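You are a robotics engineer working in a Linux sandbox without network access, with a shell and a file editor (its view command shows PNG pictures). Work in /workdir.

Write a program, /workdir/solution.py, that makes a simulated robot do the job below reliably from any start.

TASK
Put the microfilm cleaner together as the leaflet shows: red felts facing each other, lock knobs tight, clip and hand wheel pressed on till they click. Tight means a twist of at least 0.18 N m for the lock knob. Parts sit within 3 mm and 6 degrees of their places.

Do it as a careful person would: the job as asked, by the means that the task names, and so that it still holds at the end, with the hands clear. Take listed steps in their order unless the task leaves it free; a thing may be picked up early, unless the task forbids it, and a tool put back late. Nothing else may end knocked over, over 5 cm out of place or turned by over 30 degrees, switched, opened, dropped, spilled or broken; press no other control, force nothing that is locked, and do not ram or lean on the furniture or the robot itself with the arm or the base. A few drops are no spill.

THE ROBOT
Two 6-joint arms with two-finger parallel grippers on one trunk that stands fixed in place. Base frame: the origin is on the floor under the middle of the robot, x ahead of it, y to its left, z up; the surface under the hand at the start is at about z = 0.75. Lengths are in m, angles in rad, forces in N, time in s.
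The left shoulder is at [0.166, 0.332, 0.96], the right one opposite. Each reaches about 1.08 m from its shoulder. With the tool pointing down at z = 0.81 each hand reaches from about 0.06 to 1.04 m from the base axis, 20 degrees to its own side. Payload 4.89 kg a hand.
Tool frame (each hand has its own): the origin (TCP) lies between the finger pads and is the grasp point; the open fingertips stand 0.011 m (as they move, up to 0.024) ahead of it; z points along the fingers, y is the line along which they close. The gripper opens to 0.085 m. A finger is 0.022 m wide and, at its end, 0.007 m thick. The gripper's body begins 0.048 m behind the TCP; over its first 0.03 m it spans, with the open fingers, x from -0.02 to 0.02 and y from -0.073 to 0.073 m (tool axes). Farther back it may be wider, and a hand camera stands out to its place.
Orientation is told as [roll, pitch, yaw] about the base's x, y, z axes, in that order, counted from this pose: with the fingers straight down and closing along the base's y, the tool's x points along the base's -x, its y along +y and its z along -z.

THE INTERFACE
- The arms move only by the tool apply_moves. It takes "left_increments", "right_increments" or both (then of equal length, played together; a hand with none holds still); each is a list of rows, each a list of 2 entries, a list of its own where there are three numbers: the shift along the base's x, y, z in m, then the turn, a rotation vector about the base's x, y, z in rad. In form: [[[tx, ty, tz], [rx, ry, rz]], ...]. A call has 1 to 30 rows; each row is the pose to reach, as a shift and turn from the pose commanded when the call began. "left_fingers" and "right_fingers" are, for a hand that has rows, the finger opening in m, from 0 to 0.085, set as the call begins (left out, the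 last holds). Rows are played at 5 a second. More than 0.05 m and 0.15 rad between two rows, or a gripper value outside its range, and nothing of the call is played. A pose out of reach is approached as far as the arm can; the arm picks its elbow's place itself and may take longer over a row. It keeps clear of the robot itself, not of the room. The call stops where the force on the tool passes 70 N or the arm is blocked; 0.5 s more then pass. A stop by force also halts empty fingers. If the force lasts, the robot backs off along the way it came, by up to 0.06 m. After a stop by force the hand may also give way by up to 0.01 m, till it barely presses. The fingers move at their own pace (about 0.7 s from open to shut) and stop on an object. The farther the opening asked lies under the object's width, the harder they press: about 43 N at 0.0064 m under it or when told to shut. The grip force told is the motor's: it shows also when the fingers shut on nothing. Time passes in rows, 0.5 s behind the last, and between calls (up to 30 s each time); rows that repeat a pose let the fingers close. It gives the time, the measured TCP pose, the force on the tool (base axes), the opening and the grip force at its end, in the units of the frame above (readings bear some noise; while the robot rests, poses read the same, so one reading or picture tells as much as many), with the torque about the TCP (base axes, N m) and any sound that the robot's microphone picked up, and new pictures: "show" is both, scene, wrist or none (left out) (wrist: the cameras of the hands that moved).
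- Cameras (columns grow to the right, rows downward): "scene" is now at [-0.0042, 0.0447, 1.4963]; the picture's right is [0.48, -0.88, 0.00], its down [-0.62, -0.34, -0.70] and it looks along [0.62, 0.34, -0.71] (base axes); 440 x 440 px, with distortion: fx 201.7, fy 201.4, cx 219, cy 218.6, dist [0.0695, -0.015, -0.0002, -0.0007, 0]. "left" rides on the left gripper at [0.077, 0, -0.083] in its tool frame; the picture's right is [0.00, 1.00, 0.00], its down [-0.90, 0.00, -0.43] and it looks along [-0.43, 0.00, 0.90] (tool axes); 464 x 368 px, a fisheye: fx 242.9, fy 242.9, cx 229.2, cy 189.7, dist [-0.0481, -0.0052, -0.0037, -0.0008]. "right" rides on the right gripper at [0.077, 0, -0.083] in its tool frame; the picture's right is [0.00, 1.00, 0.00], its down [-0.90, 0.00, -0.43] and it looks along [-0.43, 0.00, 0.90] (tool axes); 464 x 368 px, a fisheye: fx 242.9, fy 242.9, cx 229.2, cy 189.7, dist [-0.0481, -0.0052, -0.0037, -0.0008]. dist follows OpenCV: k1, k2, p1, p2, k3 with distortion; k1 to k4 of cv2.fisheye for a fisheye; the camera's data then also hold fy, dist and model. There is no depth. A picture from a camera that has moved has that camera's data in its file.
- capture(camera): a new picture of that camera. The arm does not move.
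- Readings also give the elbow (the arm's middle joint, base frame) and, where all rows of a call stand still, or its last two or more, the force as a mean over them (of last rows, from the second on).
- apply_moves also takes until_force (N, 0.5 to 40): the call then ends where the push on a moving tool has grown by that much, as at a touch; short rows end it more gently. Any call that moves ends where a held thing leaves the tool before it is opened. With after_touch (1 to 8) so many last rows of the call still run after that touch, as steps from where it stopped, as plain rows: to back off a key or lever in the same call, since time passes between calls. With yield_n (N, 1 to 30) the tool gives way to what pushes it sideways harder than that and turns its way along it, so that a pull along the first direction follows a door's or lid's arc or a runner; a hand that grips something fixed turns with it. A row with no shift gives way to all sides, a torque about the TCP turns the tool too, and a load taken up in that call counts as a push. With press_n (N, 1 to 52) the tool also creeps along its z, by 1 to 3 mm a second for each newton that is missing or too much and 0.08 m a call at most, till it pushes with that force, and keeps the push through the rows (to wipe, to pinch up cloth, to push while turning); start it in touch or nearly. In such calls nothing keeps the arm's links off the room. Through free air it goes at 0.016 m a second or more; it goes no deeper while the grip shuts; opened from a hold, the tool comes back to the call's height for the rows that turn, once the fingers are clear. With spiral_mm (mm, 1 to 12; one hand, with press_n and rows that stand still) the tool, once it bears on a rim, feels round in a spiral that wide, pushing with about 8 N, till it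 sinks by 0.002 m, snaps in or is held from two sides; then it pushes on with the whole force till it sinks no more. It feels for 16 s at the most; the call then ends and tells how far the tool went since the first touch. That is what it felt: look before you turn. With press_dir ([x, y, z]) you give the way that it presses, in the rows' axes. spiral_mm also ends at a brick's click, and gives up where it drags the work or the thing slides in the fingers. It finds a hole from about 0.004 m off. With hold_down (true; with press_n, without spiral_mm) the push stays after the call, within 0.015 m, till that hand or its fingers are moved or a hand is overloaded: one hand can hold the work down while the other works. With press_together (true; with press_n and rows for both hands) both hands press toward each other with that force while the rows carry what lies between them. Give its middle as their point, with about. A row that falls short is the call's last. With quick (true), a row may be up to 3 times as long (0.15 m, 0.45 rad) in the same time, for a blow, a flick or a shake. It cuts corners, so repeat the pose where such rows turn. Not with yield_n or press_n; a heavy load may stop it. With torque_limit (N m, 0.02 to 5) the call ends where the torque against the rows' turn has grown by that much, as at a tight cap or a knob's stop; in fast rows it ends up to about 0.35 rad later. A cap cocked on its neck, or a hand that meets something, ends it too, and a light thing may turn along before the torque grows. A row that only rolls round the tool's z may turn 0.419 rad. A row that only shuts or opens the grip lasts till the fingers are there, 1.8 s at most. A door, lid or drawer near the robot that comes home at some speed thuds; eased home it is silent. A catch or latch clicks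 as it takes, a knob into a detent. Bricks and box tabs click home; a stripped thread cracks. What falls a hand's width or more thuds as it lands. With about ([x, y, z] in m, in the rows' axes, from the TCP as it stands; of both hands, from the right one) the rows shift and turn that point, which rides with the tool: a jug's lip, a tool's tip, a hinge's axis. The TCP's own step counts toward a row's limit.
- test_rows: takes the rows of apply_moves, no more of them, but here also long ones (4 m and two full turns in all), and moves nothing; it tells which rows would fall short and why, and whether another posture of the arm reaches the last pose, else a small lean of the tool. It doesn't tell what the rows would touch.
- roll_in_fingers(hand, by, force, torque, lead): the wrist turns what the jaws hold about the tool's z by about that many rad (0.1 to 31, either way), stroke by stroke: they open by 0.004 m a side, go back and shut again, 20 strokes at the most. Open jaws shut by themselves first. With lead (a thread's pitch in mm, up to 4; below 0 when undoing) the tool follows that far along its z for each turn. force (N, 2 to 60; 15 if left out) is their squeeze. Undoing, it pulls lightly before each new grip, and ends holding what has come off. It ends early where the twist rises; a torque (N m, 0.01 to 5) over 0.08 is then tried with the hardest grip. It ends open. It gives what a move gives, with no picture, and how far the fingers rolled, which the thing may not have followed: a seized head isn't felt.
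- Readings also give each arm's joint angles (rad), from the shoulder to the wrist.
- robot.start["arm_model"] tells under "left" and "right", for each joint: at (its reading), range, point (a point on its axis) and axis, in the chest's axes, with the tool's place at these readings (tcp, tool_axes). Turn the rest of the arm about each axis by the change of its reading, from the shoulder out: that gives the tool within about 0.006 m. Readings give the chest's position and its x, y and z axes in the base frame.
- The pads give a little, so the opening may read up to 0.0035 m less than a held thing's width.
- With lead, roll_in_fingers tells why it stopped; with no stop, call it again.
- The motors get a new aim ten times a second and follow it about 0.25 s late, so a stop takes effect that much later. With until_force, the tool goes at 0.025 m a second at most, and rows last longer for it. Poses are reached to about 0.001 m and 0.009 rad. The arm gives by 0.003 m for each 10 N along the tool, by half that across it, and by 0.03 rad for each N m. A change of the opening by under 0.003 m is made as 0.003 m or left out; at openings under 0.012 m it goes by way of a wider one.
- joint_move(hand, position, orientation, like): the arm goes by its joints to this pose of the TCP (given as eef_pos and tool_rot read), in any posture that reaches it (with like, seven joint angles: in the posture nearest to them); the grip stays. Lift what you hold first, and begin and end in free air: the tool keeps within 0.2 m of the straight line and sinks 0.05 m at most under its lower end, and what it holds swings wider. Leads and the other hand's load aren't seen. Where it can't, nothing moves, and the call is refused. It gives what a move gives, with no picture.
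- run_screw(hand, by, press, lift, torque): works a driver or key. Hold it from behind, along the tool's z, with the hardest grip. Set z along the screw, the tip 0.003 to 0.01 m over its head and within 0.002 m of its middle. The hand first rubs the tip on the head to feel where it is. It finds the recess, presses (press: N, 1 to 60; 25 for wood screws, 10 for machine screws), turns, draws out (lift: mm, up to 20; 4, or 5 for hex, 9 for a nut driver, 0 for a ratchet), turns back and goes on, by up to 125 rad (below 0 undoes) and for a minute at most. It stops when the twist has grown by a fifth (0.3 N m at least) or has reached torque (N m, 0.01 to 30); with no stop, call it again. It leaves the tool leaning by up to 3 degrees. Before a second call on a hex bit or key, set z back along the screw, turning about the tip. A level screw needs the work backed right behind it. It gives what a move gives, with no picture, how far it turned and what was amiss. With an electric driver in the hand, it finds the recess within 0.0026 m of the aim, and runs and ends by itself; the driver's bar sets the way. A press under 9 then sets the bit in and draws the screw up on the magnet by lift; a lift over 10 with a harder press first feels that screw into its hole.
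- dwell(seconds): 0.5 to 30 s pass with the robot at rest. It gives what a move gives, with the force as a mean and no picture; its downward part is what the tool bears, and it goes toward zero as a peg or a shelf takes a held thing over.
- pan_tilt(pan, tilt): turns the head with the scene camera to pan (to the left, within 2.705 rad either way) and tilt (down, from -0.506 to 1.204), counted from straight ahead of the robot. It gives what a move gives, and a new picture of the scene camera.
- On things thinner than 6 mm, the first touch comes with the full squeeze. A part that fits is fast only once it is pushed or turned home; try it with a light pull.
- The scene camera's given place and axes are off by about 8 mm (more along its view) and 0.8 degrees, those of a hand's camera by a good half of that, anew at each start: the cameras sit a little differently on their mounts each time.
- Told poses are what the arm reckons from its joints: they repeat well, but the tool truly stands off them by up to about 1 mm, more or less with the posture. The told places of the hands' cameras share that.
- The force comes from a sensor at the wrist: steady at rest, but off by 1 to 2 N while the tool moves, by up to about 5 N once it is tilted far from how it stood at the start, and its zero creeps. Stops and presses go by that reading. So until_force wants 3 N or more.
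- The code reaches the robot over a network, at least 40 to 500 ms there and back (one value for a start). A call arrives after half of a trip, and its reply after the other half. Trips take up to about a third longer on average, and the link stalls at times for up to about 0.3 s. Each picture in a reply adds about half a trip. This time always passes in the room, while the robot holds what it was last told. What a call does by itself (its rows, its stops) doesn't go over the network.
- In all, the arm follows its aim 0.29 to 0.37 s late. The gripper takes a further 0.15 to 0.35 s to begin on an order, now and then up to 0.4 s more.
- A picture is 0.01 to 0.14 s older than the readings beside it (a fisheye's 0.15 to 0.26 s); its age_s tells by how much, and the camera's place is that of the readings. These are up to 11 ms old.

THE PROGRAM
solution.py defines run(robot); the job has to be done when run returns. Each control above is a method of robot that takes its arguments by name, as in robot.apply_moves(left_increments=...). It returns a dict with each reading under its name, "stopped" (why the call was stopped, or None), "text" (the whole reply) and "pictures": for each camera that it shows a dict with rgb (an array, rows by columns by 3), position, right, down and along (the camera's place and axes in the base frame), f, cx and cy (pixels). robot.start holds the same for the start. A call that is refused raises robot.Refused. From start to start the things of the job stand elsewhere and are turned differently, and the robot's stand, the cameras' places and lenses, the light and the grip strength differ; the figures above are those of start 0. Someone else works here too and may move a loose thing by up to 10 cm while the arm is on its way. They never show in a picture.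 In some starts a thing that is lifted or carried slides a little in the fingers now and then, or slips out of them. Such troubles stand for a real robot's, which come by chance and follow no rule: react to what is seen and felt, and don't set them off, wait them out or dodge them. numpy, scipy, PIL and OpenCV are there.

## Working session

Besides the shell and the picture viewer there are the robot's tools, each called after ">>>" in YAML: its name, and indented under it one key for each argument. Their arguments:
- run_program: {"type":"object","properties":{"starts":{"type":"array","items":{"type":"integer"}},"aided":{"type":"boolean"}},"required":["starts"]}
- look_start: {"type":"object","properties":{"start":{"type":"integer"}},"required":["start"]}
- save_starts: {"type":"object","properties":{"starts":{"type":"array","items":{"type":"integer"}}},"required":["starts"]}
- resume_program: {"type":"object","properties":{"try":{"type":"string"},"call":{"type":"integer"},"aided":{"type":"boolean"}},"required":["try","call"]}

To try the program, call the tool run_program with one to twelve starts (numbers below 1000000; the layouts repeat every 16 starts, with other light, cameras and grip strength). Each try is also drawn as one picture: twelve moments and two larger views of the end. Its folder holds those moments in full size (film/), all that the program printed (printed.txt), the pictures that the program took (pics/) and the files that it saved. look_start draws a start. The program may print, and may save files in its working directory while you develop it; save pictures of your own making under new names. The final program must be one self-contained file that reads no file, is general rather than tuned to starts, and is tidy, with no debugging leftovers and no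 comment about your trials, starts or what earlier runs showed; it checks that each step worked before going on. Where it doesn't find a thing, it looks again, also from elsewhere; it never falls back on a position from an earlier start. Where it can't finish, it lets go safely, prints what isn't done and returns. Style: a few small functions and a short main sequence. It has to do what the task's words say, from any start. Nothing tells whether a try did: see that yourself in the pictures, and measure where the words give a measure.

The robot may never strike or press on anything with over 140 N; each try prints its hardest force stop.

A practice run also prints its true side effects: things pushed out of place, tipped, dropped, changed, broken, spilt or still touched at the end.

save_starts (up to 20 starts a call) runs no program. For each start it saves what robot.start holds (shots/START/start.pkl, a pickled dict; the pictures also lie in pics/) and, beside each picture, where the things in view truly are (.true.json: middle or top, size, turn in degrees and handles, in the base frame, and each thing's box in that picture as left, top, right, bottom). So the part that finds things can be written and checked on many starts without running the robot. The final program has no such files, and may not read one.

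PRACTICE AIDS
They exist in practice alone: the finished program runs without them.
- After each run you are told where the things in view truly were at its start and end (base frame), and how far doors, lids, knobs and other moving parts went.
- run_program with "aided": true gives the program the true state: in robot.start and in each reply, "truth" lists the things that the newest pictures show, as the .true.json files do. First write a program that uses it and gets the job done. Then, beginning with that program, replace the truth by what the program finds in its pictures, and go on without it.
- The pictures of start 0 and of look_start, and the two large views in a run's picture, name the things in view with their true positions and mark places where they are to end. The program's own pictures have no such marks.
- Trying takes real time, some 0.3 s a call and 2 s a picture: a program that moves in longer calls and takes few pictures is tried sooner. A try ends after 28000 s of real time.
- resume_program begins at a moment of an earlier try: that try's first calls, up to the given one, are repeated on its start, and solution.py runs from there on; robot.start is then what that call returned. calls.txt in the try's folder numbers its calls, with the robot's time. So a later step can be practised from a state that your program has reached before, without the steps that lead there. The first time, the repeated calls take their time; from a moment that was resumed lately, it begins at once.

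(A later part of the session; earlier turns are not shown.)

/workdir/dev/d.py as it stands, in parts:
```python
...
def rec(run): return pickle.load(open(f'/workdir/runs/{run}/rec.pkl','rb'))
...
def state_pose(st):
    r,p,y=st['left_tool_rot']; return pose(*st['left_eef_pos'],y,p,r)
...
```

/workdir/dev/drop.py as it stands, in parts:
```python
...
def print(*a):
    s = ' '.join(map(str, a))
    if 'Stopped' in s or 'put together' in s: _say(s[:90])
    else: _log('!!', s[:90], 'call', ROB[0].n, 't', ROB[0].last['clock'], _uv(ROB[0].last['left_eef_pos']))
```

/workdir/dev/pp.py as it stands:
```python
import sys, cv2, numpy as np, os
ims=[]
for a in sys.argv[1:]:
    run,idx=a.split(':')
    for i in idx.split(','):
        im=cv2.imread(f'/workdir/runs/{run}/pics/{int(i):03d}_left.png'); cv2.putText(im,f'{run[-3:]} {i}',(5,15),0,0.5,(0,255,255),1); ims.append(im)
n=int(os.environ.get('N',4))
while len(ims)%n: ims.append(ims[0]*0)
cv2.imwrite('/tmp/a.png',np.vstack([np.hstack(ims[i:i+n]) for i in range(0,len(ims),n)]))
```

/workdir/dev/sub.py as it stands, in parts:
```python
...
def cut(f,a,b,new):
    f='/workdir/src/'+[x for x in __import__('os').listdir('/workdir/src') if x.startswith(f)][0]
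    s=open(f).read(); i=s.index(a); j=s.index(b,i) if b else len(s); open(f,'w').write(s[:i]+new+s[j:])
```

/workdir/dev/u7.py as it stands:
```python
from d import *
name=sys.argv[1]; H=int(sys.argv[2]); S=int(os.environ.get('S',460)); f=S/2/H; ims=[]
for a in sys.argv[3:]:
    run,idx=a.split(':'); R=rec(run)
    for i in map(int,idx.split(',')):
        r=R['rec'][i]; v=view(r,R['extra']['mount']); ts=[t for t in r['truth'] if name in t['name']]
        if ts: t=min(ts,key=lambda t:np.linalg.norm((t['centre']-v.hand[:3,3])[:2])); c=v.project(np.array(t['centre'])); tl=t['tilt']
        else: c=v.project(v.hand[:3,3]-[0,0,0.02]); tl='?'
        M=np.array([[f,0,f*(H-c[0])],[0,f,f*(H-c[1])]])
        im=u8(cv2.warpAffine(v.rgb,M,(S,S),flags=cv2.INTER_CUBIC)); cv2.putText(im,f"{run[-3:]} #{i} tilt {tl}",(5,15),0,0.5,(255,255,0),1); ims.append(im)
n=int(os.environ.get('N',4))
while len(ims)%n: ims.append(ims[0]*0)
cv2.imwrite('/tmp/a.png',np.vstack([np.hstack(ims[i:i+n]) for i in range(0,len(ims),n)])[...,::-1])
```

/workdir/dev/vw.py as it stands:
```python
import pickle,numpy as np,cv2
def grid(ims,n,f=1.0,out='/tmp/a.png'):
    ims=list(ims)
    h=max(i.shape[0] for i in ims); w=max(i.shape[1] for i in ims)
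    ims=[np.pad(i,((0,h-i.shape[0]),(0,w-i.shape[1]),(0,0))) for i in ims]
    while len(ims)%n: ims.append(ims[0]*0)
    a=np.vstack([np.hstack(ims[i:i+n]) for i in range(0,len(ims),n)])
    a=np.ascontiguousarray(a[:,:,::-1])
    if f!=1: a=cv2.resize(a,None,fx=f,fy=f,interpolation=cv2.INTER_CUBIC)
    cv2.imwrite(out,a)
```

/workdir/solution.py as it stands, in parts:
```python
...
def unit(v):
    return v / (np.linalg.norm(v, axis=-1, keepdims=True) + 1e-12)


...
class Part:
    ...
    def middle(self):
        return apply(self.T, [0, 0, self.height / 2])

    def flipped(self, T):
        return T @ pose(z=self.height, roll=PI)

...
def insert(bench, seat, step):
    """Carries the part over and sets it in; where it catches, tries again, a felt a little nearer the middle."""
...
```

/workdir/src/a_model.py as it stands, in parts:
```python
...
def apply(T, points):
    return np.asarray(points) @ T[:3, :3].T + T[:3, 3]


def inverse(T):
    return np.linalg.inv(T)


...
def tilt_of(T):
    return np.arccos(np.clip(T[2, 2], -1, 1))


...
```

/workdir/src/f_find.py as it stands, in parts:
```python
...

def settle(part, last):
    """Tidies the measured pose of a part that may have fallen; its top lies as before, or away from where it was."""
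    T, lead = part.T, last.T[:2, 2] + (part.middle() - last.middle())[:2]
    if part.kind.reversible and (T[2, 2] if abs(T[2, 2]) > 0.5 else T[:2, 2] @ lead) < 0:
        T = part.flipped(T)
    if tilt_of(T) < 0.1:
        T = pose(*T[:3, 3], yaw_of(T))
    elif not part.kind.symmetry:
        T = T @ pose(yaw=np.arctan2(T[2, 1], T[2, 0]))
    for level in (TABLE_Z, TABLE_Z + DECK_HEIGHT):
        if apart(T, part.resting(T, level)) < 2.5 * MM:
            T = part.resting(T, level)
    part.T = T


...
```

View /tmp/a.png

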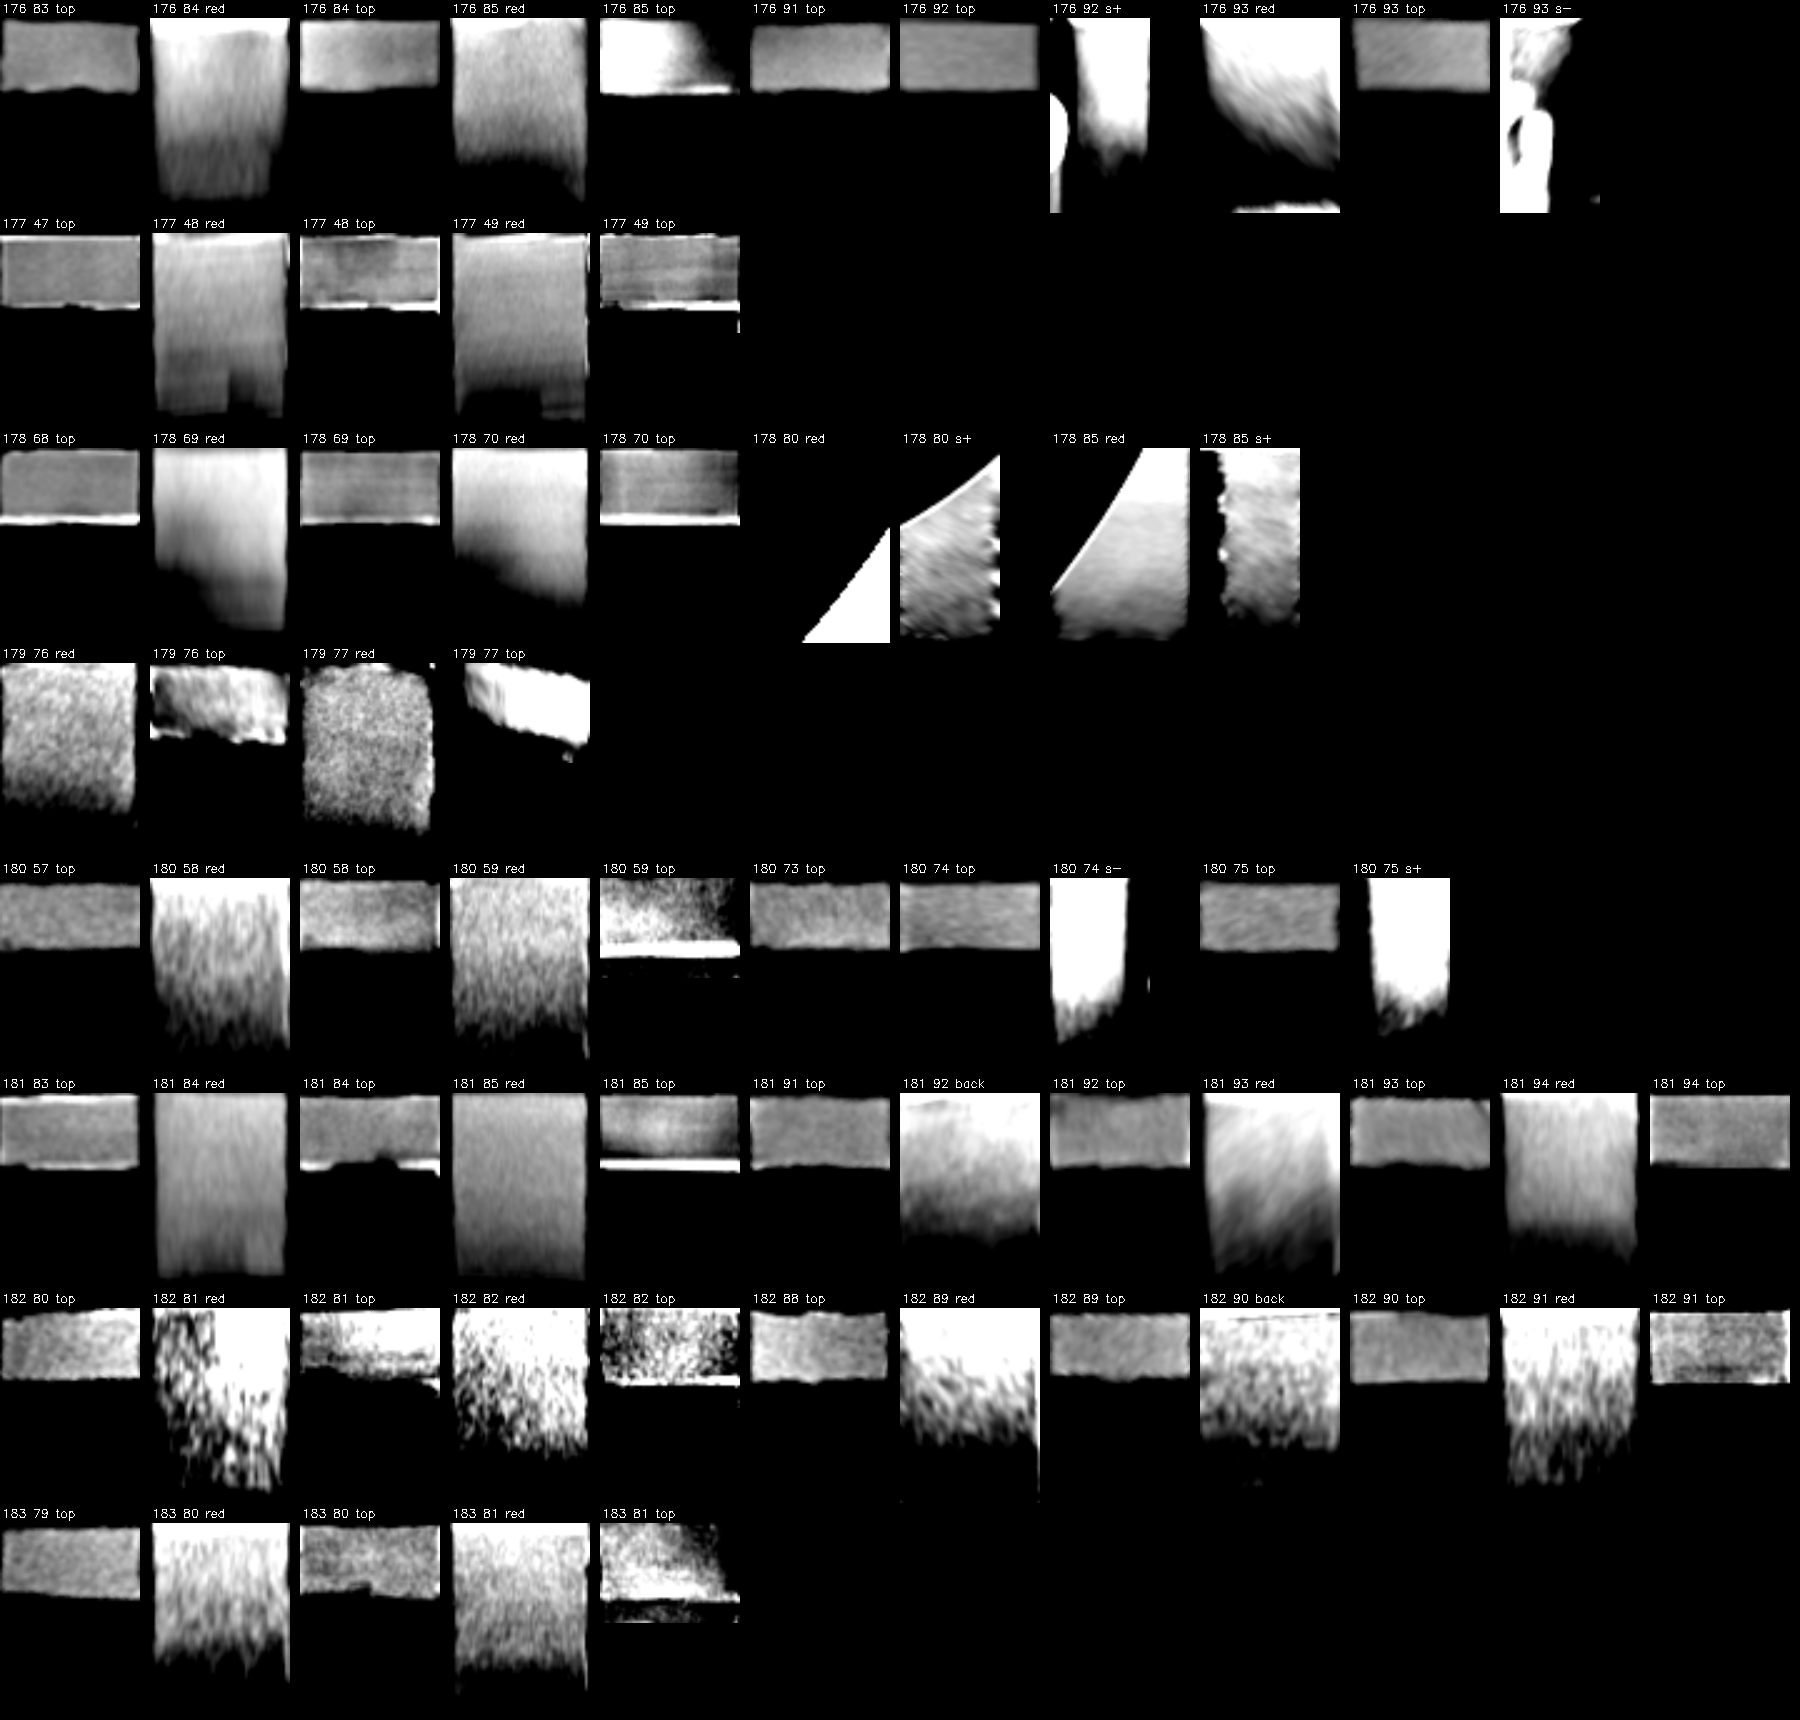

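```bash
cd /workdir; cat > dev/t2.py <<'E'
from d import *
out={'up':[], 'down':[]}
for run in sum((runs(p) for p in sys.argv[1:]),[]):
    R=rec(run); got={'up':[], 'down':[]}
    for i,r in enumerate(R['rec']):
        if r['tag'] in('grip','check_load') and len(r['done']) in (6,7):
            h=state_pose(r['state'])
            if tilt_of(h)>0.05: continue
            ts=[t for t in r['truth'] if 'felt' in t['name']]
            if not ts: continue
            t=min(ts,key=lambda t:np.linalg.norm(t['centre']-h[:3,3]))
            if np.linalg.norm(t['centre']-h[:3,3])>0.032: continue
            k='up' if t['tilt']<3 else 'down' if t['tilt']>177 else None
            if k: got[k].append((i,r['tag'][0],t['size'],t['foot_top_z']))
    if got['down']: print(run,{k:[(a,b) for a,b,*_ in v] for k,v in got.items()},got['down'][0][2:])
E
python3 dev/t2.py 021 022 023 027 028 036
```

```text
022_start112 {'up': [(77, 'g'), (78, 'c'), (82, 'g')], 'down': [(108, 'g'), (109, 'c')]} ([0.03, 0.02, 0.041], [0.75, 0.791])
022_start132 {'up': [(74, 'g'), (89, 'g')], 'down': [(84, 'g'), (85, 'c'), (105, 'g'), (106, 'c')]} ([0.03, 0.02, 0.041], [0.75, 0.791])
023_start143 {'up': [(90, 'g'), (104, 'g'), (105, 'c')], 'down': [(119, 'g'), (120, 'c')]} ([0.03, 0.02, 0.041], [0.75, 0.791])
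023_start144 {'up': [(106, 'g'), (133, 'g'), (134, 'c')], 'down': [(148, 'g'), (149, 'c')]} ([0.03, 0.02, 0.041], [0.75, 0.791])
036_start176 {'up': [(85, 'g'), (86, 'c'), (90, 'g')], 'down': [(122, 'g'), (123, 'c')]} ([0.03, 0.02, 0.041], [0.75, 0.791])
036_start178 {'up': [(70, 'g'), (103, 'g'), (112, 'g'), (113, 'c')], 'down': [(98, 'g'), (99, 'c')]} ([0.03, 0.02, 0.041], [0.75, 0.791])
036_start179 {'up': [(92, 'g'), (93, 'c')], 'down': [(87, 'g'), (88, 'c')]} ([0.03, 0.02, 0.041], [0.75, 0.791])
036_start183 {'up': [(81, 'g'), (96, 'g'), (97, 'c')], 'down': [(91, 'g'), (92, 'c')]} ([0.03, 0.02, 0.041], [0.75, 0.791])
```

```bash
cd /workdir; S=440 N=4 python3 dev/u7.py felt 55 022_start112:77,108,78,109 023_start143:104,119,105,120 023_start144:133,148,134,149 036_start178:112,98,113,99
```

```text
(no output)
```

View /tmp/a.png

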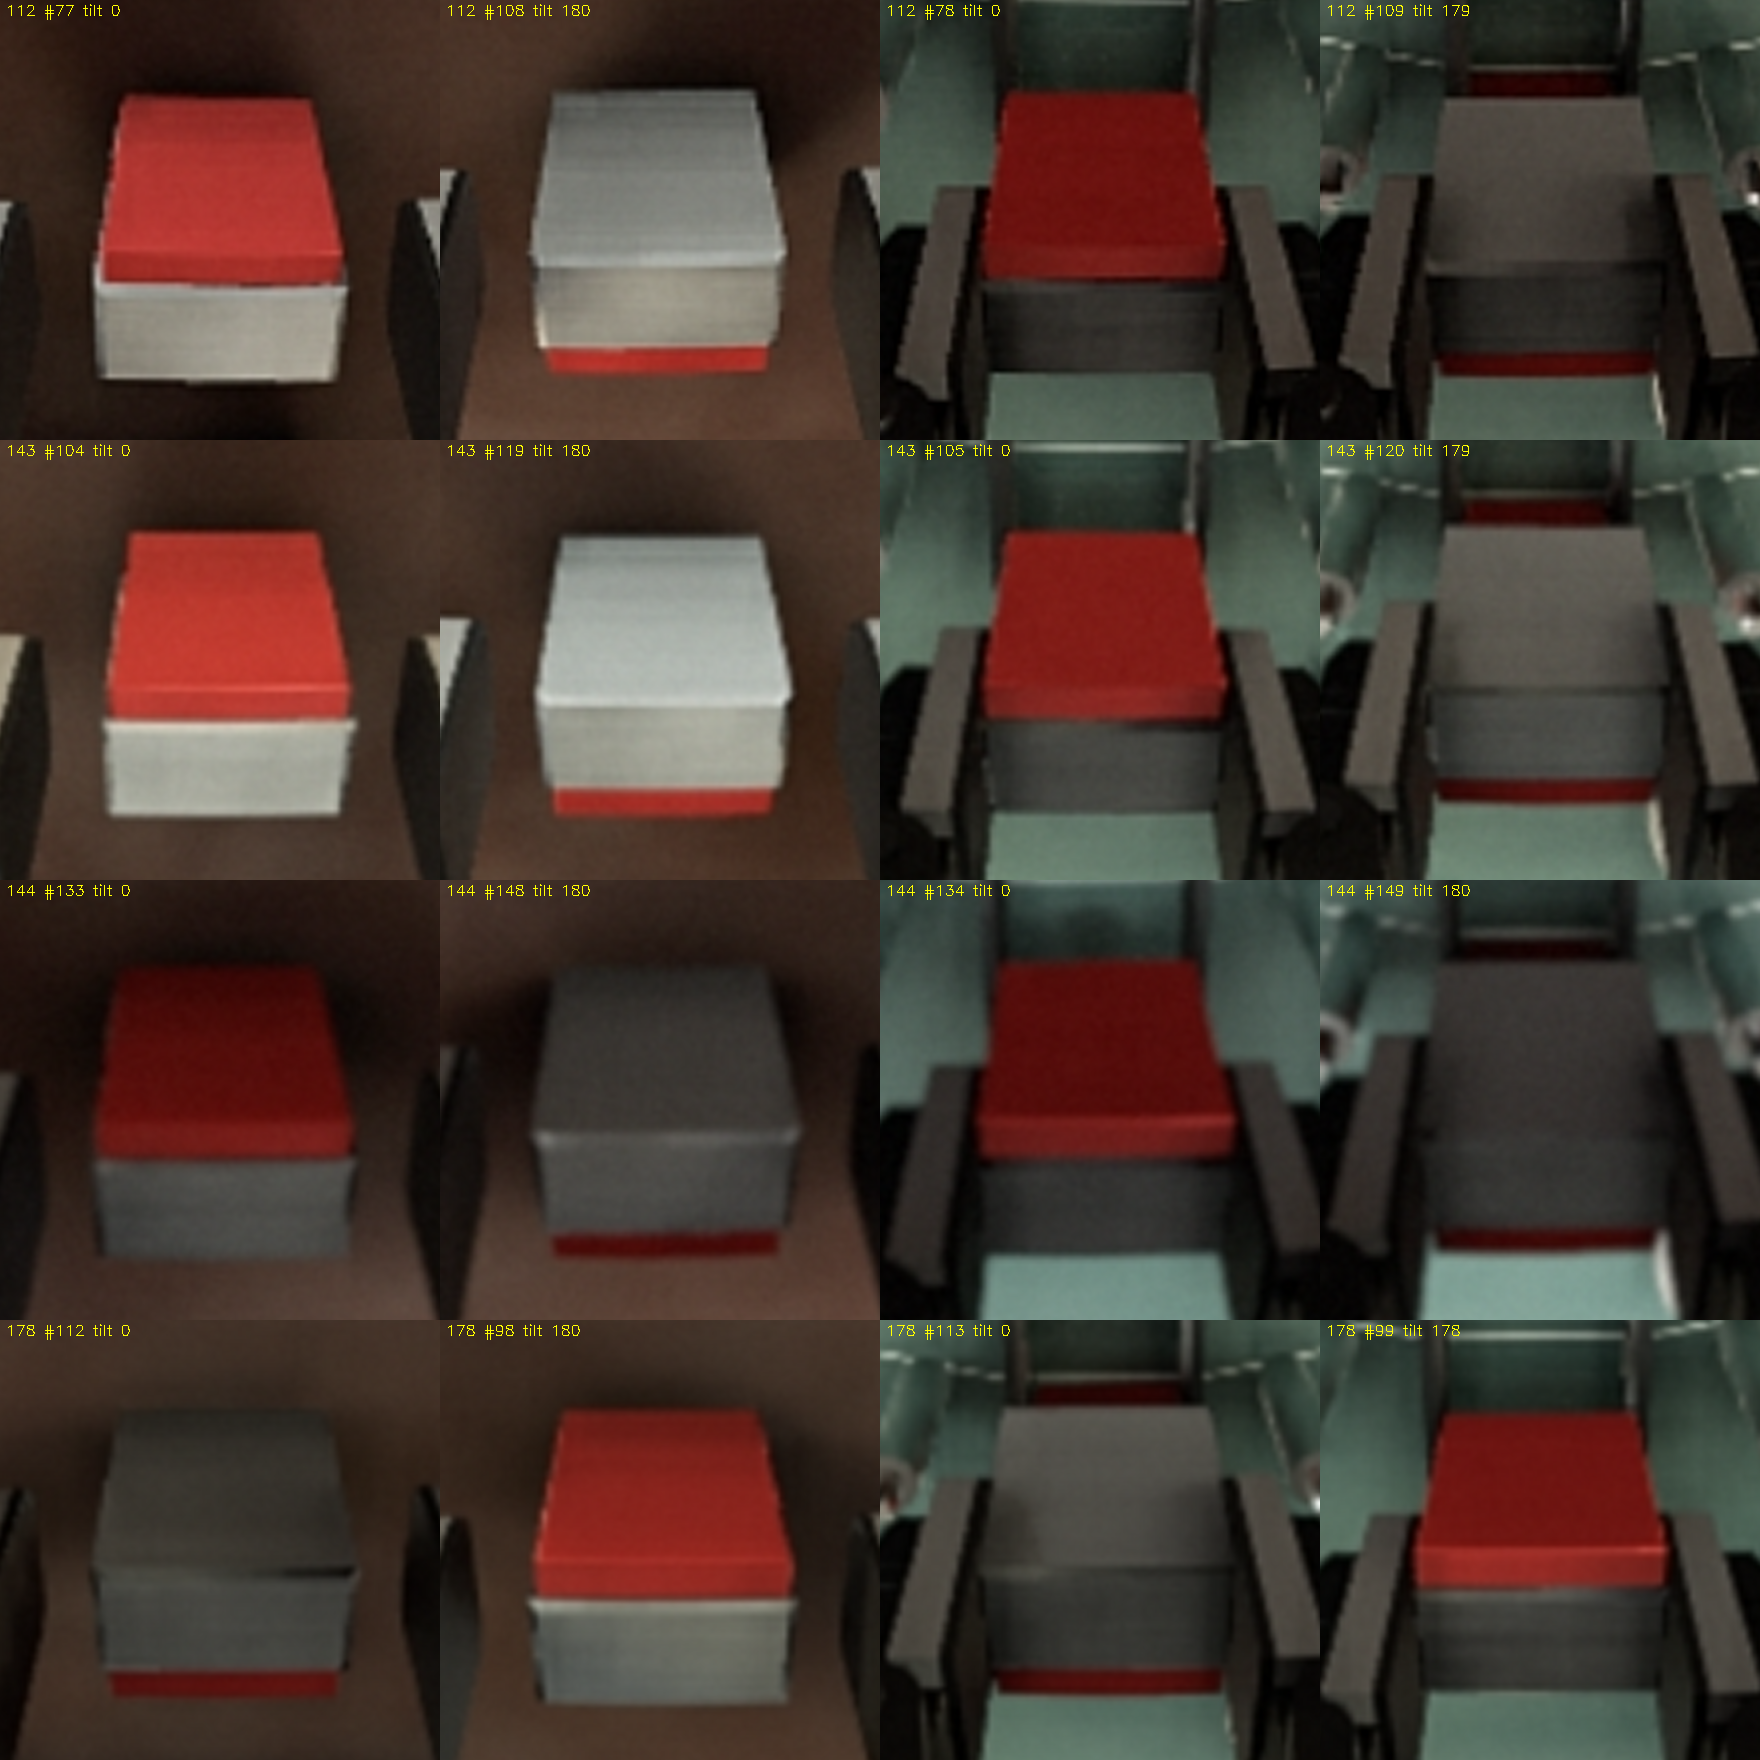

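```bash
cd /workdir; cat dev/sub.py; cat > dev/t3.py <<'E'
from d import *
errs=[]
for run in sum((runs(p) for p in sys.argv[1:]),[]):
    R=rec(run); D=R['extra']['deck']; last={}
    for r in R['rec']:
        for t in r['truth']:
            if t['name']=='cleaner deck': dy=t['yaw']
            if t['name']=='film platter':
                c=apply(inverse(D),t['centre'])*1e3
                if abs(c[0]-33)<3 and abs(abs(c[1])-85)<3 and c[2]<25: last.setdefault(c[1]>0,[]).append((len(r['done']),t['yaw']))
    for k,v in last.items():
        e=[(n,(y-dy+45)%90-45) for n,y in v]; errs.append(abs(e[-1][1]))
        if abs(e[-1][1])>=4: print(run,k,sorted(set(e)))
print(np.unique(errs,return_counts=True))
E
python3 dev/t3.py 021 022 023 027 028 036
```

```text
def sub(f,a,b):
    f='/workdir/src/'+[x for x in __import__('os').listdir('/workdir/src') if x.startswith(f)][0]
    s=open(f).read(); assert s.count(a)==1,(f,s.count(a),a); open(f,'w').write(s.replace(a,b))
def cut(f,a,b,new):
    f='/workdir/src/'+[x for x in __import__('os').listdir('/workdir/src') if x.startswith(f)][0]
    s=open(f).read(); i=s.index(a); j=s.index(b,i) if b else len(s); open(f,'w').write(s[:i]+new+s[j:])
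022_start111 True [(0, 4.0), (1, 4.0)]
(array([0., 1., 2., 3., 4.]), array([92, 25,  1,  1,  1]))
```

```bash
cd /workdir; diff <(cat src/*.py) solution.py && echo same; head -14 runs/022_start111/log.txt | cut -c1-170; python3 - <<'E'
import glob,re,numpy as np
v=[]
for f in sorted(glob.glob('runs/0[23]*/log.txt')):
    w=''
    for l in open(f):
        if not l.startswith(' '): w=l
        if 'platter' in w and l.startswith('    load') and 'dyaw' in l:
            d=float(l.split('dyaw')[1]); v.append(d)
            if abs(d)>2.5: print(f,l.strip()[:150])
print(len(v),np.std(v))
E
python3 dev/pp.py 037_start3022:076,082,089,091,094,099,109,112
```

```text
same
calibrated [-4.6 -2.1 -4.3 -3.2 -5.2 -3.8] 0.52
feed platter t 54.3 call 34 #15 spot [108. 296. -11.] -> [108. 297. -11.] views 1 | true [-0.5 -0.1 -0.6] tilt 0/0 dyaw -3.2 loose 12
    measure 0.74  | true [-0.5 -0.6 -0.5] tilt 0/0 dyaw 0.6
    measure 0.76  | true [-0.4 -0.8 -0.3] tilt 0/0 dyaw 0.7
    load [0.94, 0.92, 0.92, 0.22] #18   | true [-0.3 -0.3 -0. ] tilt 0/0 dyaw 4.2
    lower True [ 0.3 -0.2  0.7] call 45
    in place feed platter 1 (True, (1.0), 0.78, ' | true [-0.1 -0.7 -0.6] tilt 0/0 dyaw 0.4') #19
take-up platter t 84.5 call 51 #20 spot [ 214. -373.  -11.] -> [ 213. -372.  -11.] views 1 | true [ 0.5 -0.3 -0.6] tilt 0/0 dyaw -2.5 loose 11
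    measure 0.75  | true [ 0.4 -0.5 -0.5] tilt 0/0 dyaw 1.4
    measure 0.75  | true [ 0.4 -0.5 -0.5] tilt 0/0 dyaw 0.9
   DROP take-up platter [ -13. -139.   70.]
!! take-up platter: drop call 61 t 106.0 [ -14. -139.   69.]
    in place take-up platter 3 None #25
take-up platter t 125.5 call 70 #25 spot [ -14. -139.  -10.] -> [  -6. -181.   11.] views 3 | true [ 0.2 -0.3  0.1] tilt 28/28 dyaw -0.5 loose 11
runs/021_start111/log.txt load [0.85, 0.86, 0.89, 0.88] #18   | true [ 0.2 -0.  -2.8] tilt 0/0 dyaw 3.2
runs/021_start111/log.txt load [0.81, 0.78, 0.2, 0.17] #28   | true [-0.6  0.3  0.5] tilt 0/0 dyaw -2.8
runs/021_start111/log.txt load [0.77, 0.77, 0.77, 0.2] #29   | true [-0.7  0.5 -0.1] tilt 0/0 dyaw -2.8
runs/021_start111/log.txt load [0.81, 0.79, 0.2, 0.22] #30   | true [-0.1 -0.4 -0.1] tilt 0/0 dyaw -3.1
runs/021_start111/log.txt load [0.79, 0.79, 0.77, 0.23] #36   | true [-0.7 -0.3 -1.1] tilt 0/0 dyaw 2.9
runs/021_start111/log.txt load [0.79, 0.79, 0.78, 0.21] #37   | true [-0.1 -0.3 -1.1] tilt 0/0 dyaw 3.0
runs/021_start111/log.txt load [0.78, 0.78, 0.77, 0.24] #38   | true [-1.1 -0.4 -0.8] tilt 0/0 dyaw 3.1
runs/021_start111/log.txt load [0.75, 0.76, 0.76, 0.25] #76   | true [-0.7 -0.3 -2. ] tilt 0/0 dyaw 3.8
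runs/021_start111/log.txt load [0.81, 0.81, 0.78, 0.24] #77   | true [-1.  -0.3 -0.8] tilt 0/0 dyaw 3.9
runs/021_start111/log.txt load [0.78, 0.78, 0.77, 0.24] #78   | true [-0.8 -0.3 -1.2] tilt 0/0 dyaw 3.7
runs/022_start111/log.txt load [0.94, 0.92, 0.92, 0.22] #18   | true [-0.3 -0.3 -0. ] tilt 0/0 dyaw 4.2
runs/022_start131/log.txt load [0.83, 0.83, 0.41, 0.24] #23   | true [-0.2  0.3 -0.9] tilt 0/0 dyaw -3.2
runs/028_start169/log.txt load [0.87, 0.88, 0.9, 0.22] #35 SLID [0. 0. 0.] rot [ 0.  0. -4.]  | true [-0.7 -0.7 -2.2] tilt 0/0 dyaw 4.1
runs/036_start182/log.txt load [0.91, 0.9, 0.88, 0.22] #25 SLID [0. 0. 0.] rot [ 0.  -0.  -2.9]  | true [-0.5  0.3 -0.1] tilt 0/0 dyaw 2.9
runs/036_start183/log.txt load [0.84, 0.84, 0.82, 0.42] #30 SLID [0. 0. 0.] rot [-0.  -0.   4.9]  | true [-0.6  0.6 -2.2] tilt 0/0 dyaw -5.3
runs/036_start186/log.txt load [0.78, 0.79, 0.72, 0.23] #35 SLID [-0. -0.  0.] rot [-0. -0. -4.]  | true [ 0.  -1.5 -1.1] tilt 0/0 dyaw 3.6
140 1.282714556186629
```

View /tmp/a.png

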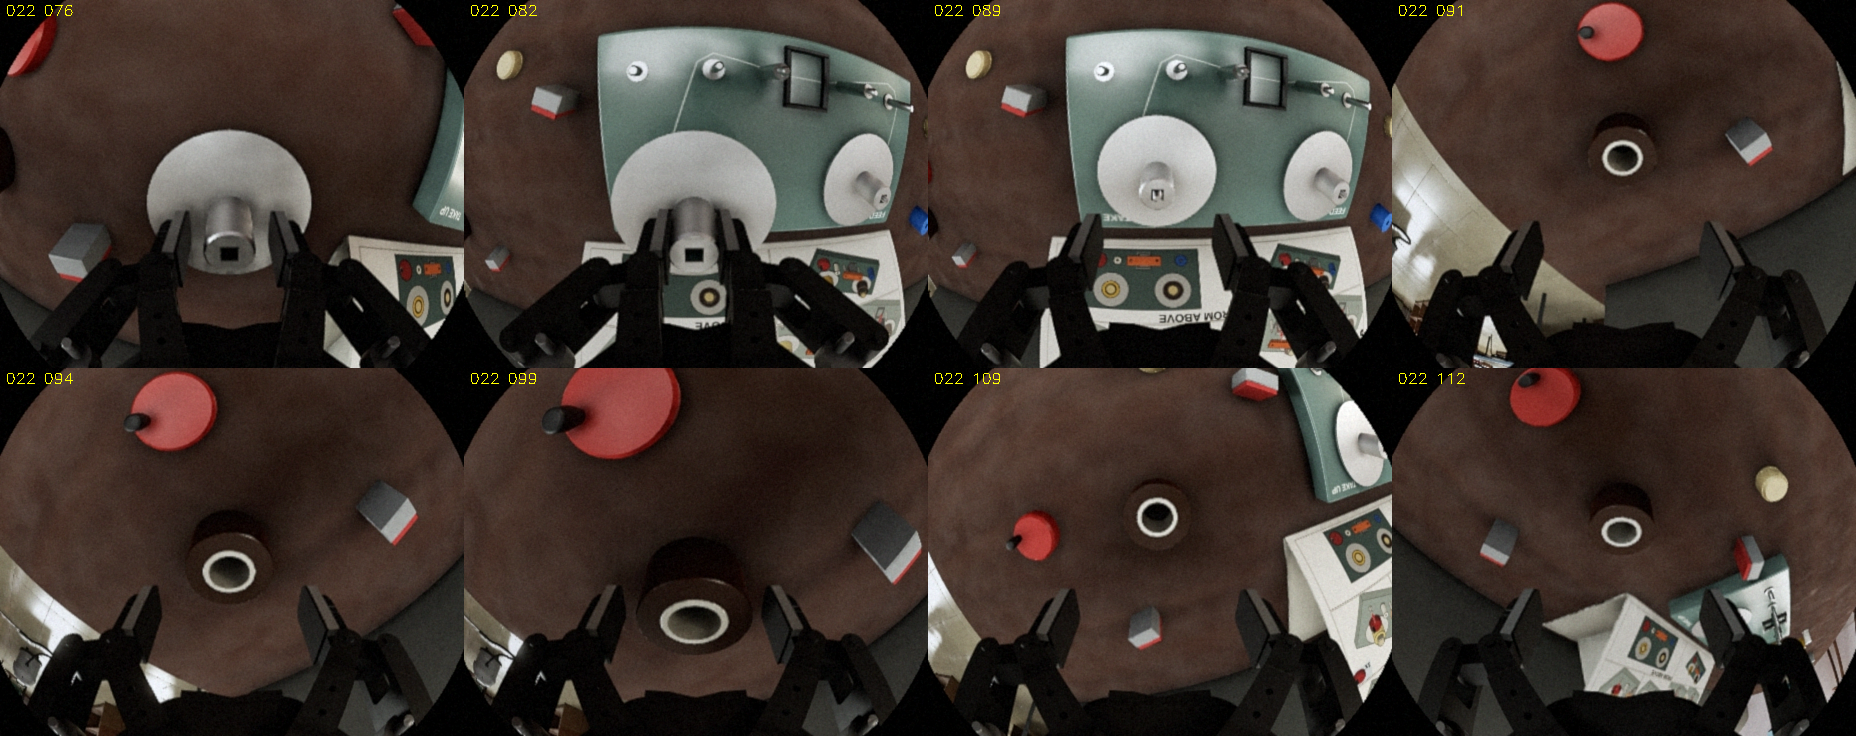

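```bash
cd /workdir; cp solution.py good_037.py; python3 - <<'E'
import sys; sys.path.insert(0,'dev')
from sub import *
cut('f','def settle(','    if tilt_of(T) < 0.1:','''def top_is_right(part, last):
    """For a part whose ends look alike, whether its measured top is the likelier one.

    If it lies, its top points as it did before, or as after toppling by the least turn, or away from where it was.
    """
    T, away = part.T, unit((part.middle() - last.middle())[:2])
    if abs(T[2, 2]) > 0.5:
        return T[2, 2] > 0
    kept_side = T[:3, 1] @ last.T[:3, 1] if part.kind.symmetry == 1 else 0
    return T[:2, 2] @ (last.T[:2, 2] + 0.05 * away) + 0.1 * kept_side >= 0


def settle(part, last):
    """Tidies the measured pose of a part that may have fallen."""
    T = part.flipped(part.T) if part.kind.reversible and not top_is_right(part, last) else part.T
''')
E
sed -n '/^def top_is_right/,/^def check_bore/p' src/f_find.py; cat src/*.py dev/rec.py > solution.py; python3 -m py_compile solution.py && echo ok
```

```text
def top_is_right(part, last):
    """For a part whose ends look alike, whether its measured top is the likelier one.

    If it lies, its top points as it did before, or as after toppling by the least turn, or away from where it was.
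    """
    T, away = part.T, unit((part.middle() - last.middle())[:2])
    if abs(T[2, 2]) > 0.5:
        return T[2, 2] > 0
    kept_side = T[:3, 1] @ last.T[:3, 1] if part.kind.symmetry == 1 else 0
    return T[:2, 2] @ (last.T[:2, 2] + 0.05 * away) + 0.1 * kept_side >= 0


def settle(part, last):
    """Tidies the measured pose of a part that may have fallen."""
    T = part.flipped(part.T) if part.kind.reversible and not top_is_right(part, last) else part.T
    if tilt_of(T) < 0.1:
        T = pose(*T[:3, 3], yaw_of(T))
    elif not part.kind.symmetry:
        T = T @ pose(yaw=np.arctan2(T[2, 1], T[2, 0]))
    for level in (TABLE_Z, TABLE_Z + DECK_HEIGHT):
        if apart(T, part.resting(T, level)) < 2.5 * MM:
            T = part.resting(T, level)
    part.T = T


def check_bore(knob):
ok
```

>>> run_program:
  starts: [3022,3027]
  aided: true

```text
start 3022: the program ran to its end; ended at 844 s after 385 calls; force stops 0; side effects: none; picture: runs/038_start3022/film.png
truly, at the start (base frame, m): film platter middle [0.854, 0.747, 0.769], turned -163.0 degrees; film platter middle [0.783, 0.056, 0.769], turned -78.0 degrees; film roll middle [0.78, -0.148, 0.767], turned 39.0 degrees; empty core middle [0.525, 0.76, 0.767], turned -21.0 degrees; guide roller middle [0.501, 0.669, 0.77], turned -121.0 degrees; dust roller middle [0.764, 0.637, 0.769], turned 136.0 degrees; felt pad block middle [0.621, 0.144, 0.77], turned -116.0 degrees; felt pad block middle [0.825, -0.037, 0.77], turned -77.0 degrees; lock knob middle [0.616, 0.611, 0.759], turned -74.0 degrees; lock knob middle [0.567, 0.069, 0.759], turned 125.0 degrees; pad clip middle [0.624, 0.841, 0.756], turned -94.0 degrees; hand wheel middle [0.685, -0.105, 0.77], turned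 -117.0 degrees; cleaner deck middle [0.66, 0.35, 0.79], turned -90.0 degrees
truly, at the end (base frame, m): film platter middle [0.692, 0.435, 0.802], turned -179.0 degrees; film platter middle [0.693, 0.265, 0.802], turned -89.0 degrees; film roll middle [0.692, 0.435, 0.803], turned 78.0 degrees; empty core middle [0.693, 0.265, 0.803], turned -53.0 degrees; guide roller middle [0.606, 0.28, 0.803], turned 144.0 degrees; dust roller middle [0.606, 0.46, 0.802], turned 134.0 degrees; felt pad block middle [0.616, 0.355, 0.8], turned 90.0 degrees; felt pad block middle [0.595, 0.355, 0.8], turned -90.0 degrees; lock knob middle [0.693, 0.435, 0.831], turned -8.0 degrees; lock knob middle [0.693, 0.265, 0.831], turned -117.0 degrees; pad clip middle [0.606, 0.355, 0.827], turned -90.0 degrees; hand wheel middle [0.606, 0.224, 0.803], turned -91.0 degrees; cleaner deck middle [0.66, 0.35, 0.79], turned -90.0 degrees; leaflet middle [0.879, 0.35, 0.883], turned -90.0 degrees
truly, parts that move: lamp three post turns from -25 (shut) to 25 (open) degrees: 0 at the start, 0 to 0 on the way, 0 at the end; lamp three shade turns from -50 (shut) to 50 (open) degrees: 0 at the start, 0 to 0 on the way, 0 at the end

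start 3027: the program ran to its end; ended at 880 s after 495 calls; force stops 0; side effects: none; picture: runs/038_start3027/film.png
truly, at the start (base frame, m): film platter middle [0.677, 0.724, 0.769], turned -120.0 degrees; film platter middle [0.683, 0.098, 0.769], turned -63.0 degrees; film roll middle [0.447, 0.3, 0.767], turned 128.0 degrees; empty core middle [0.433, 0.54, 0.767], turned -177.0 degrees; guide roller middle [0.47, 0.786, 0.77], turned -153.0 degrees; dust roller middle [0.663, 0.86, 0.769], turned -171.0 degrees; felt pad block middle [0.886, 0.131, 0.77], turned 104.0 degrees; felt pad block middle [0.685, -0.048, 0.77], turned -4.0 degrees; lock knob middle [0.875, 0.665, 0.759], turned -164.0 degrees; lock knob middle [0.825, -0.011, 0.759], turned -142.0 degrees; pad clip middle [0.76, 0.906, 0.756], turned -139.0 degrees; hand wheel middle [0.571, 0.021, 0.77], turned -10.0 degrees; cleaner deck middle [0.61, 0.4, 0.79], turned -90.0 degrees
truly, at the end (base frame, m): film platter middle [0.643, 0.485, 0.802], turned 180.0 degrees; film platter middle [0.643, 0.315, 0.802], turned 0.0 degrees; film roll middle [0.642, 0.485, 0.803], turned 153.0 degrees; empty core middle [0.642, 0.315, 0.803], turned 155.0 degrees; guide roller middle [0.555, 0.33, 0.803], turned -140.0 degrees; dust roller middle [0.555, 0.51, 0.802], turned 178.0 degrees; felt pad block middle [0.566, 0.405, 0.8], turned 90.0 degrees; felt pad block middle [0.545, 0.405, 0.8], turned -90.0 degrees; lock knob middle [0.643, 0.485, 0.831], turned 10.0 degrees; lock knob middle [0.643, 0.315, 0.831], turned 38.0 degrees; pad clip middle [0.556, 0.405, 0.827], turned -90.0 degrees; hand wheel middle [0.556, 0.274, 0.803], turned -89.0 degrees; cleaner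 deck middle [0.61, 0.4, 0.79], turned -90.0 degrees; leaflet middle [0.829, 0.4, 0.883], turned -90.0 degrees
truly, parts that move: lamp three post turns from -25 (shut) to 25 (open) degrees: 0 at the start, 0 to 0 on the way, 0 at the end; lamp three shade turns from -50 (shut) to 50 (open) degrees: 0 at the start, 0 to 0 on the way, 0 at the end
feed lock knob:  row 8 : the held thing left the tool; the commanded p
feed lock knob: the part is no longer where it was seen
take-up lock knob:  row 11 : the held thing left the tool; the command
near felt: the part has shifted in the fingers
pad clip:  row 15 : the held thing left the tool; the commanded pose i
```

```bash
cd /workdir; ls runs | tail -3; cat src/*.py > solution.py; python3 -m py_compile solution.py && wc -l solution.py; awk 'length>120' solution.py; grep -n "pickle\|open(\|truth\|DEV" solution.py
```

```text
037_start3027
038_start3022
038_start3027
1574 solution.py
```

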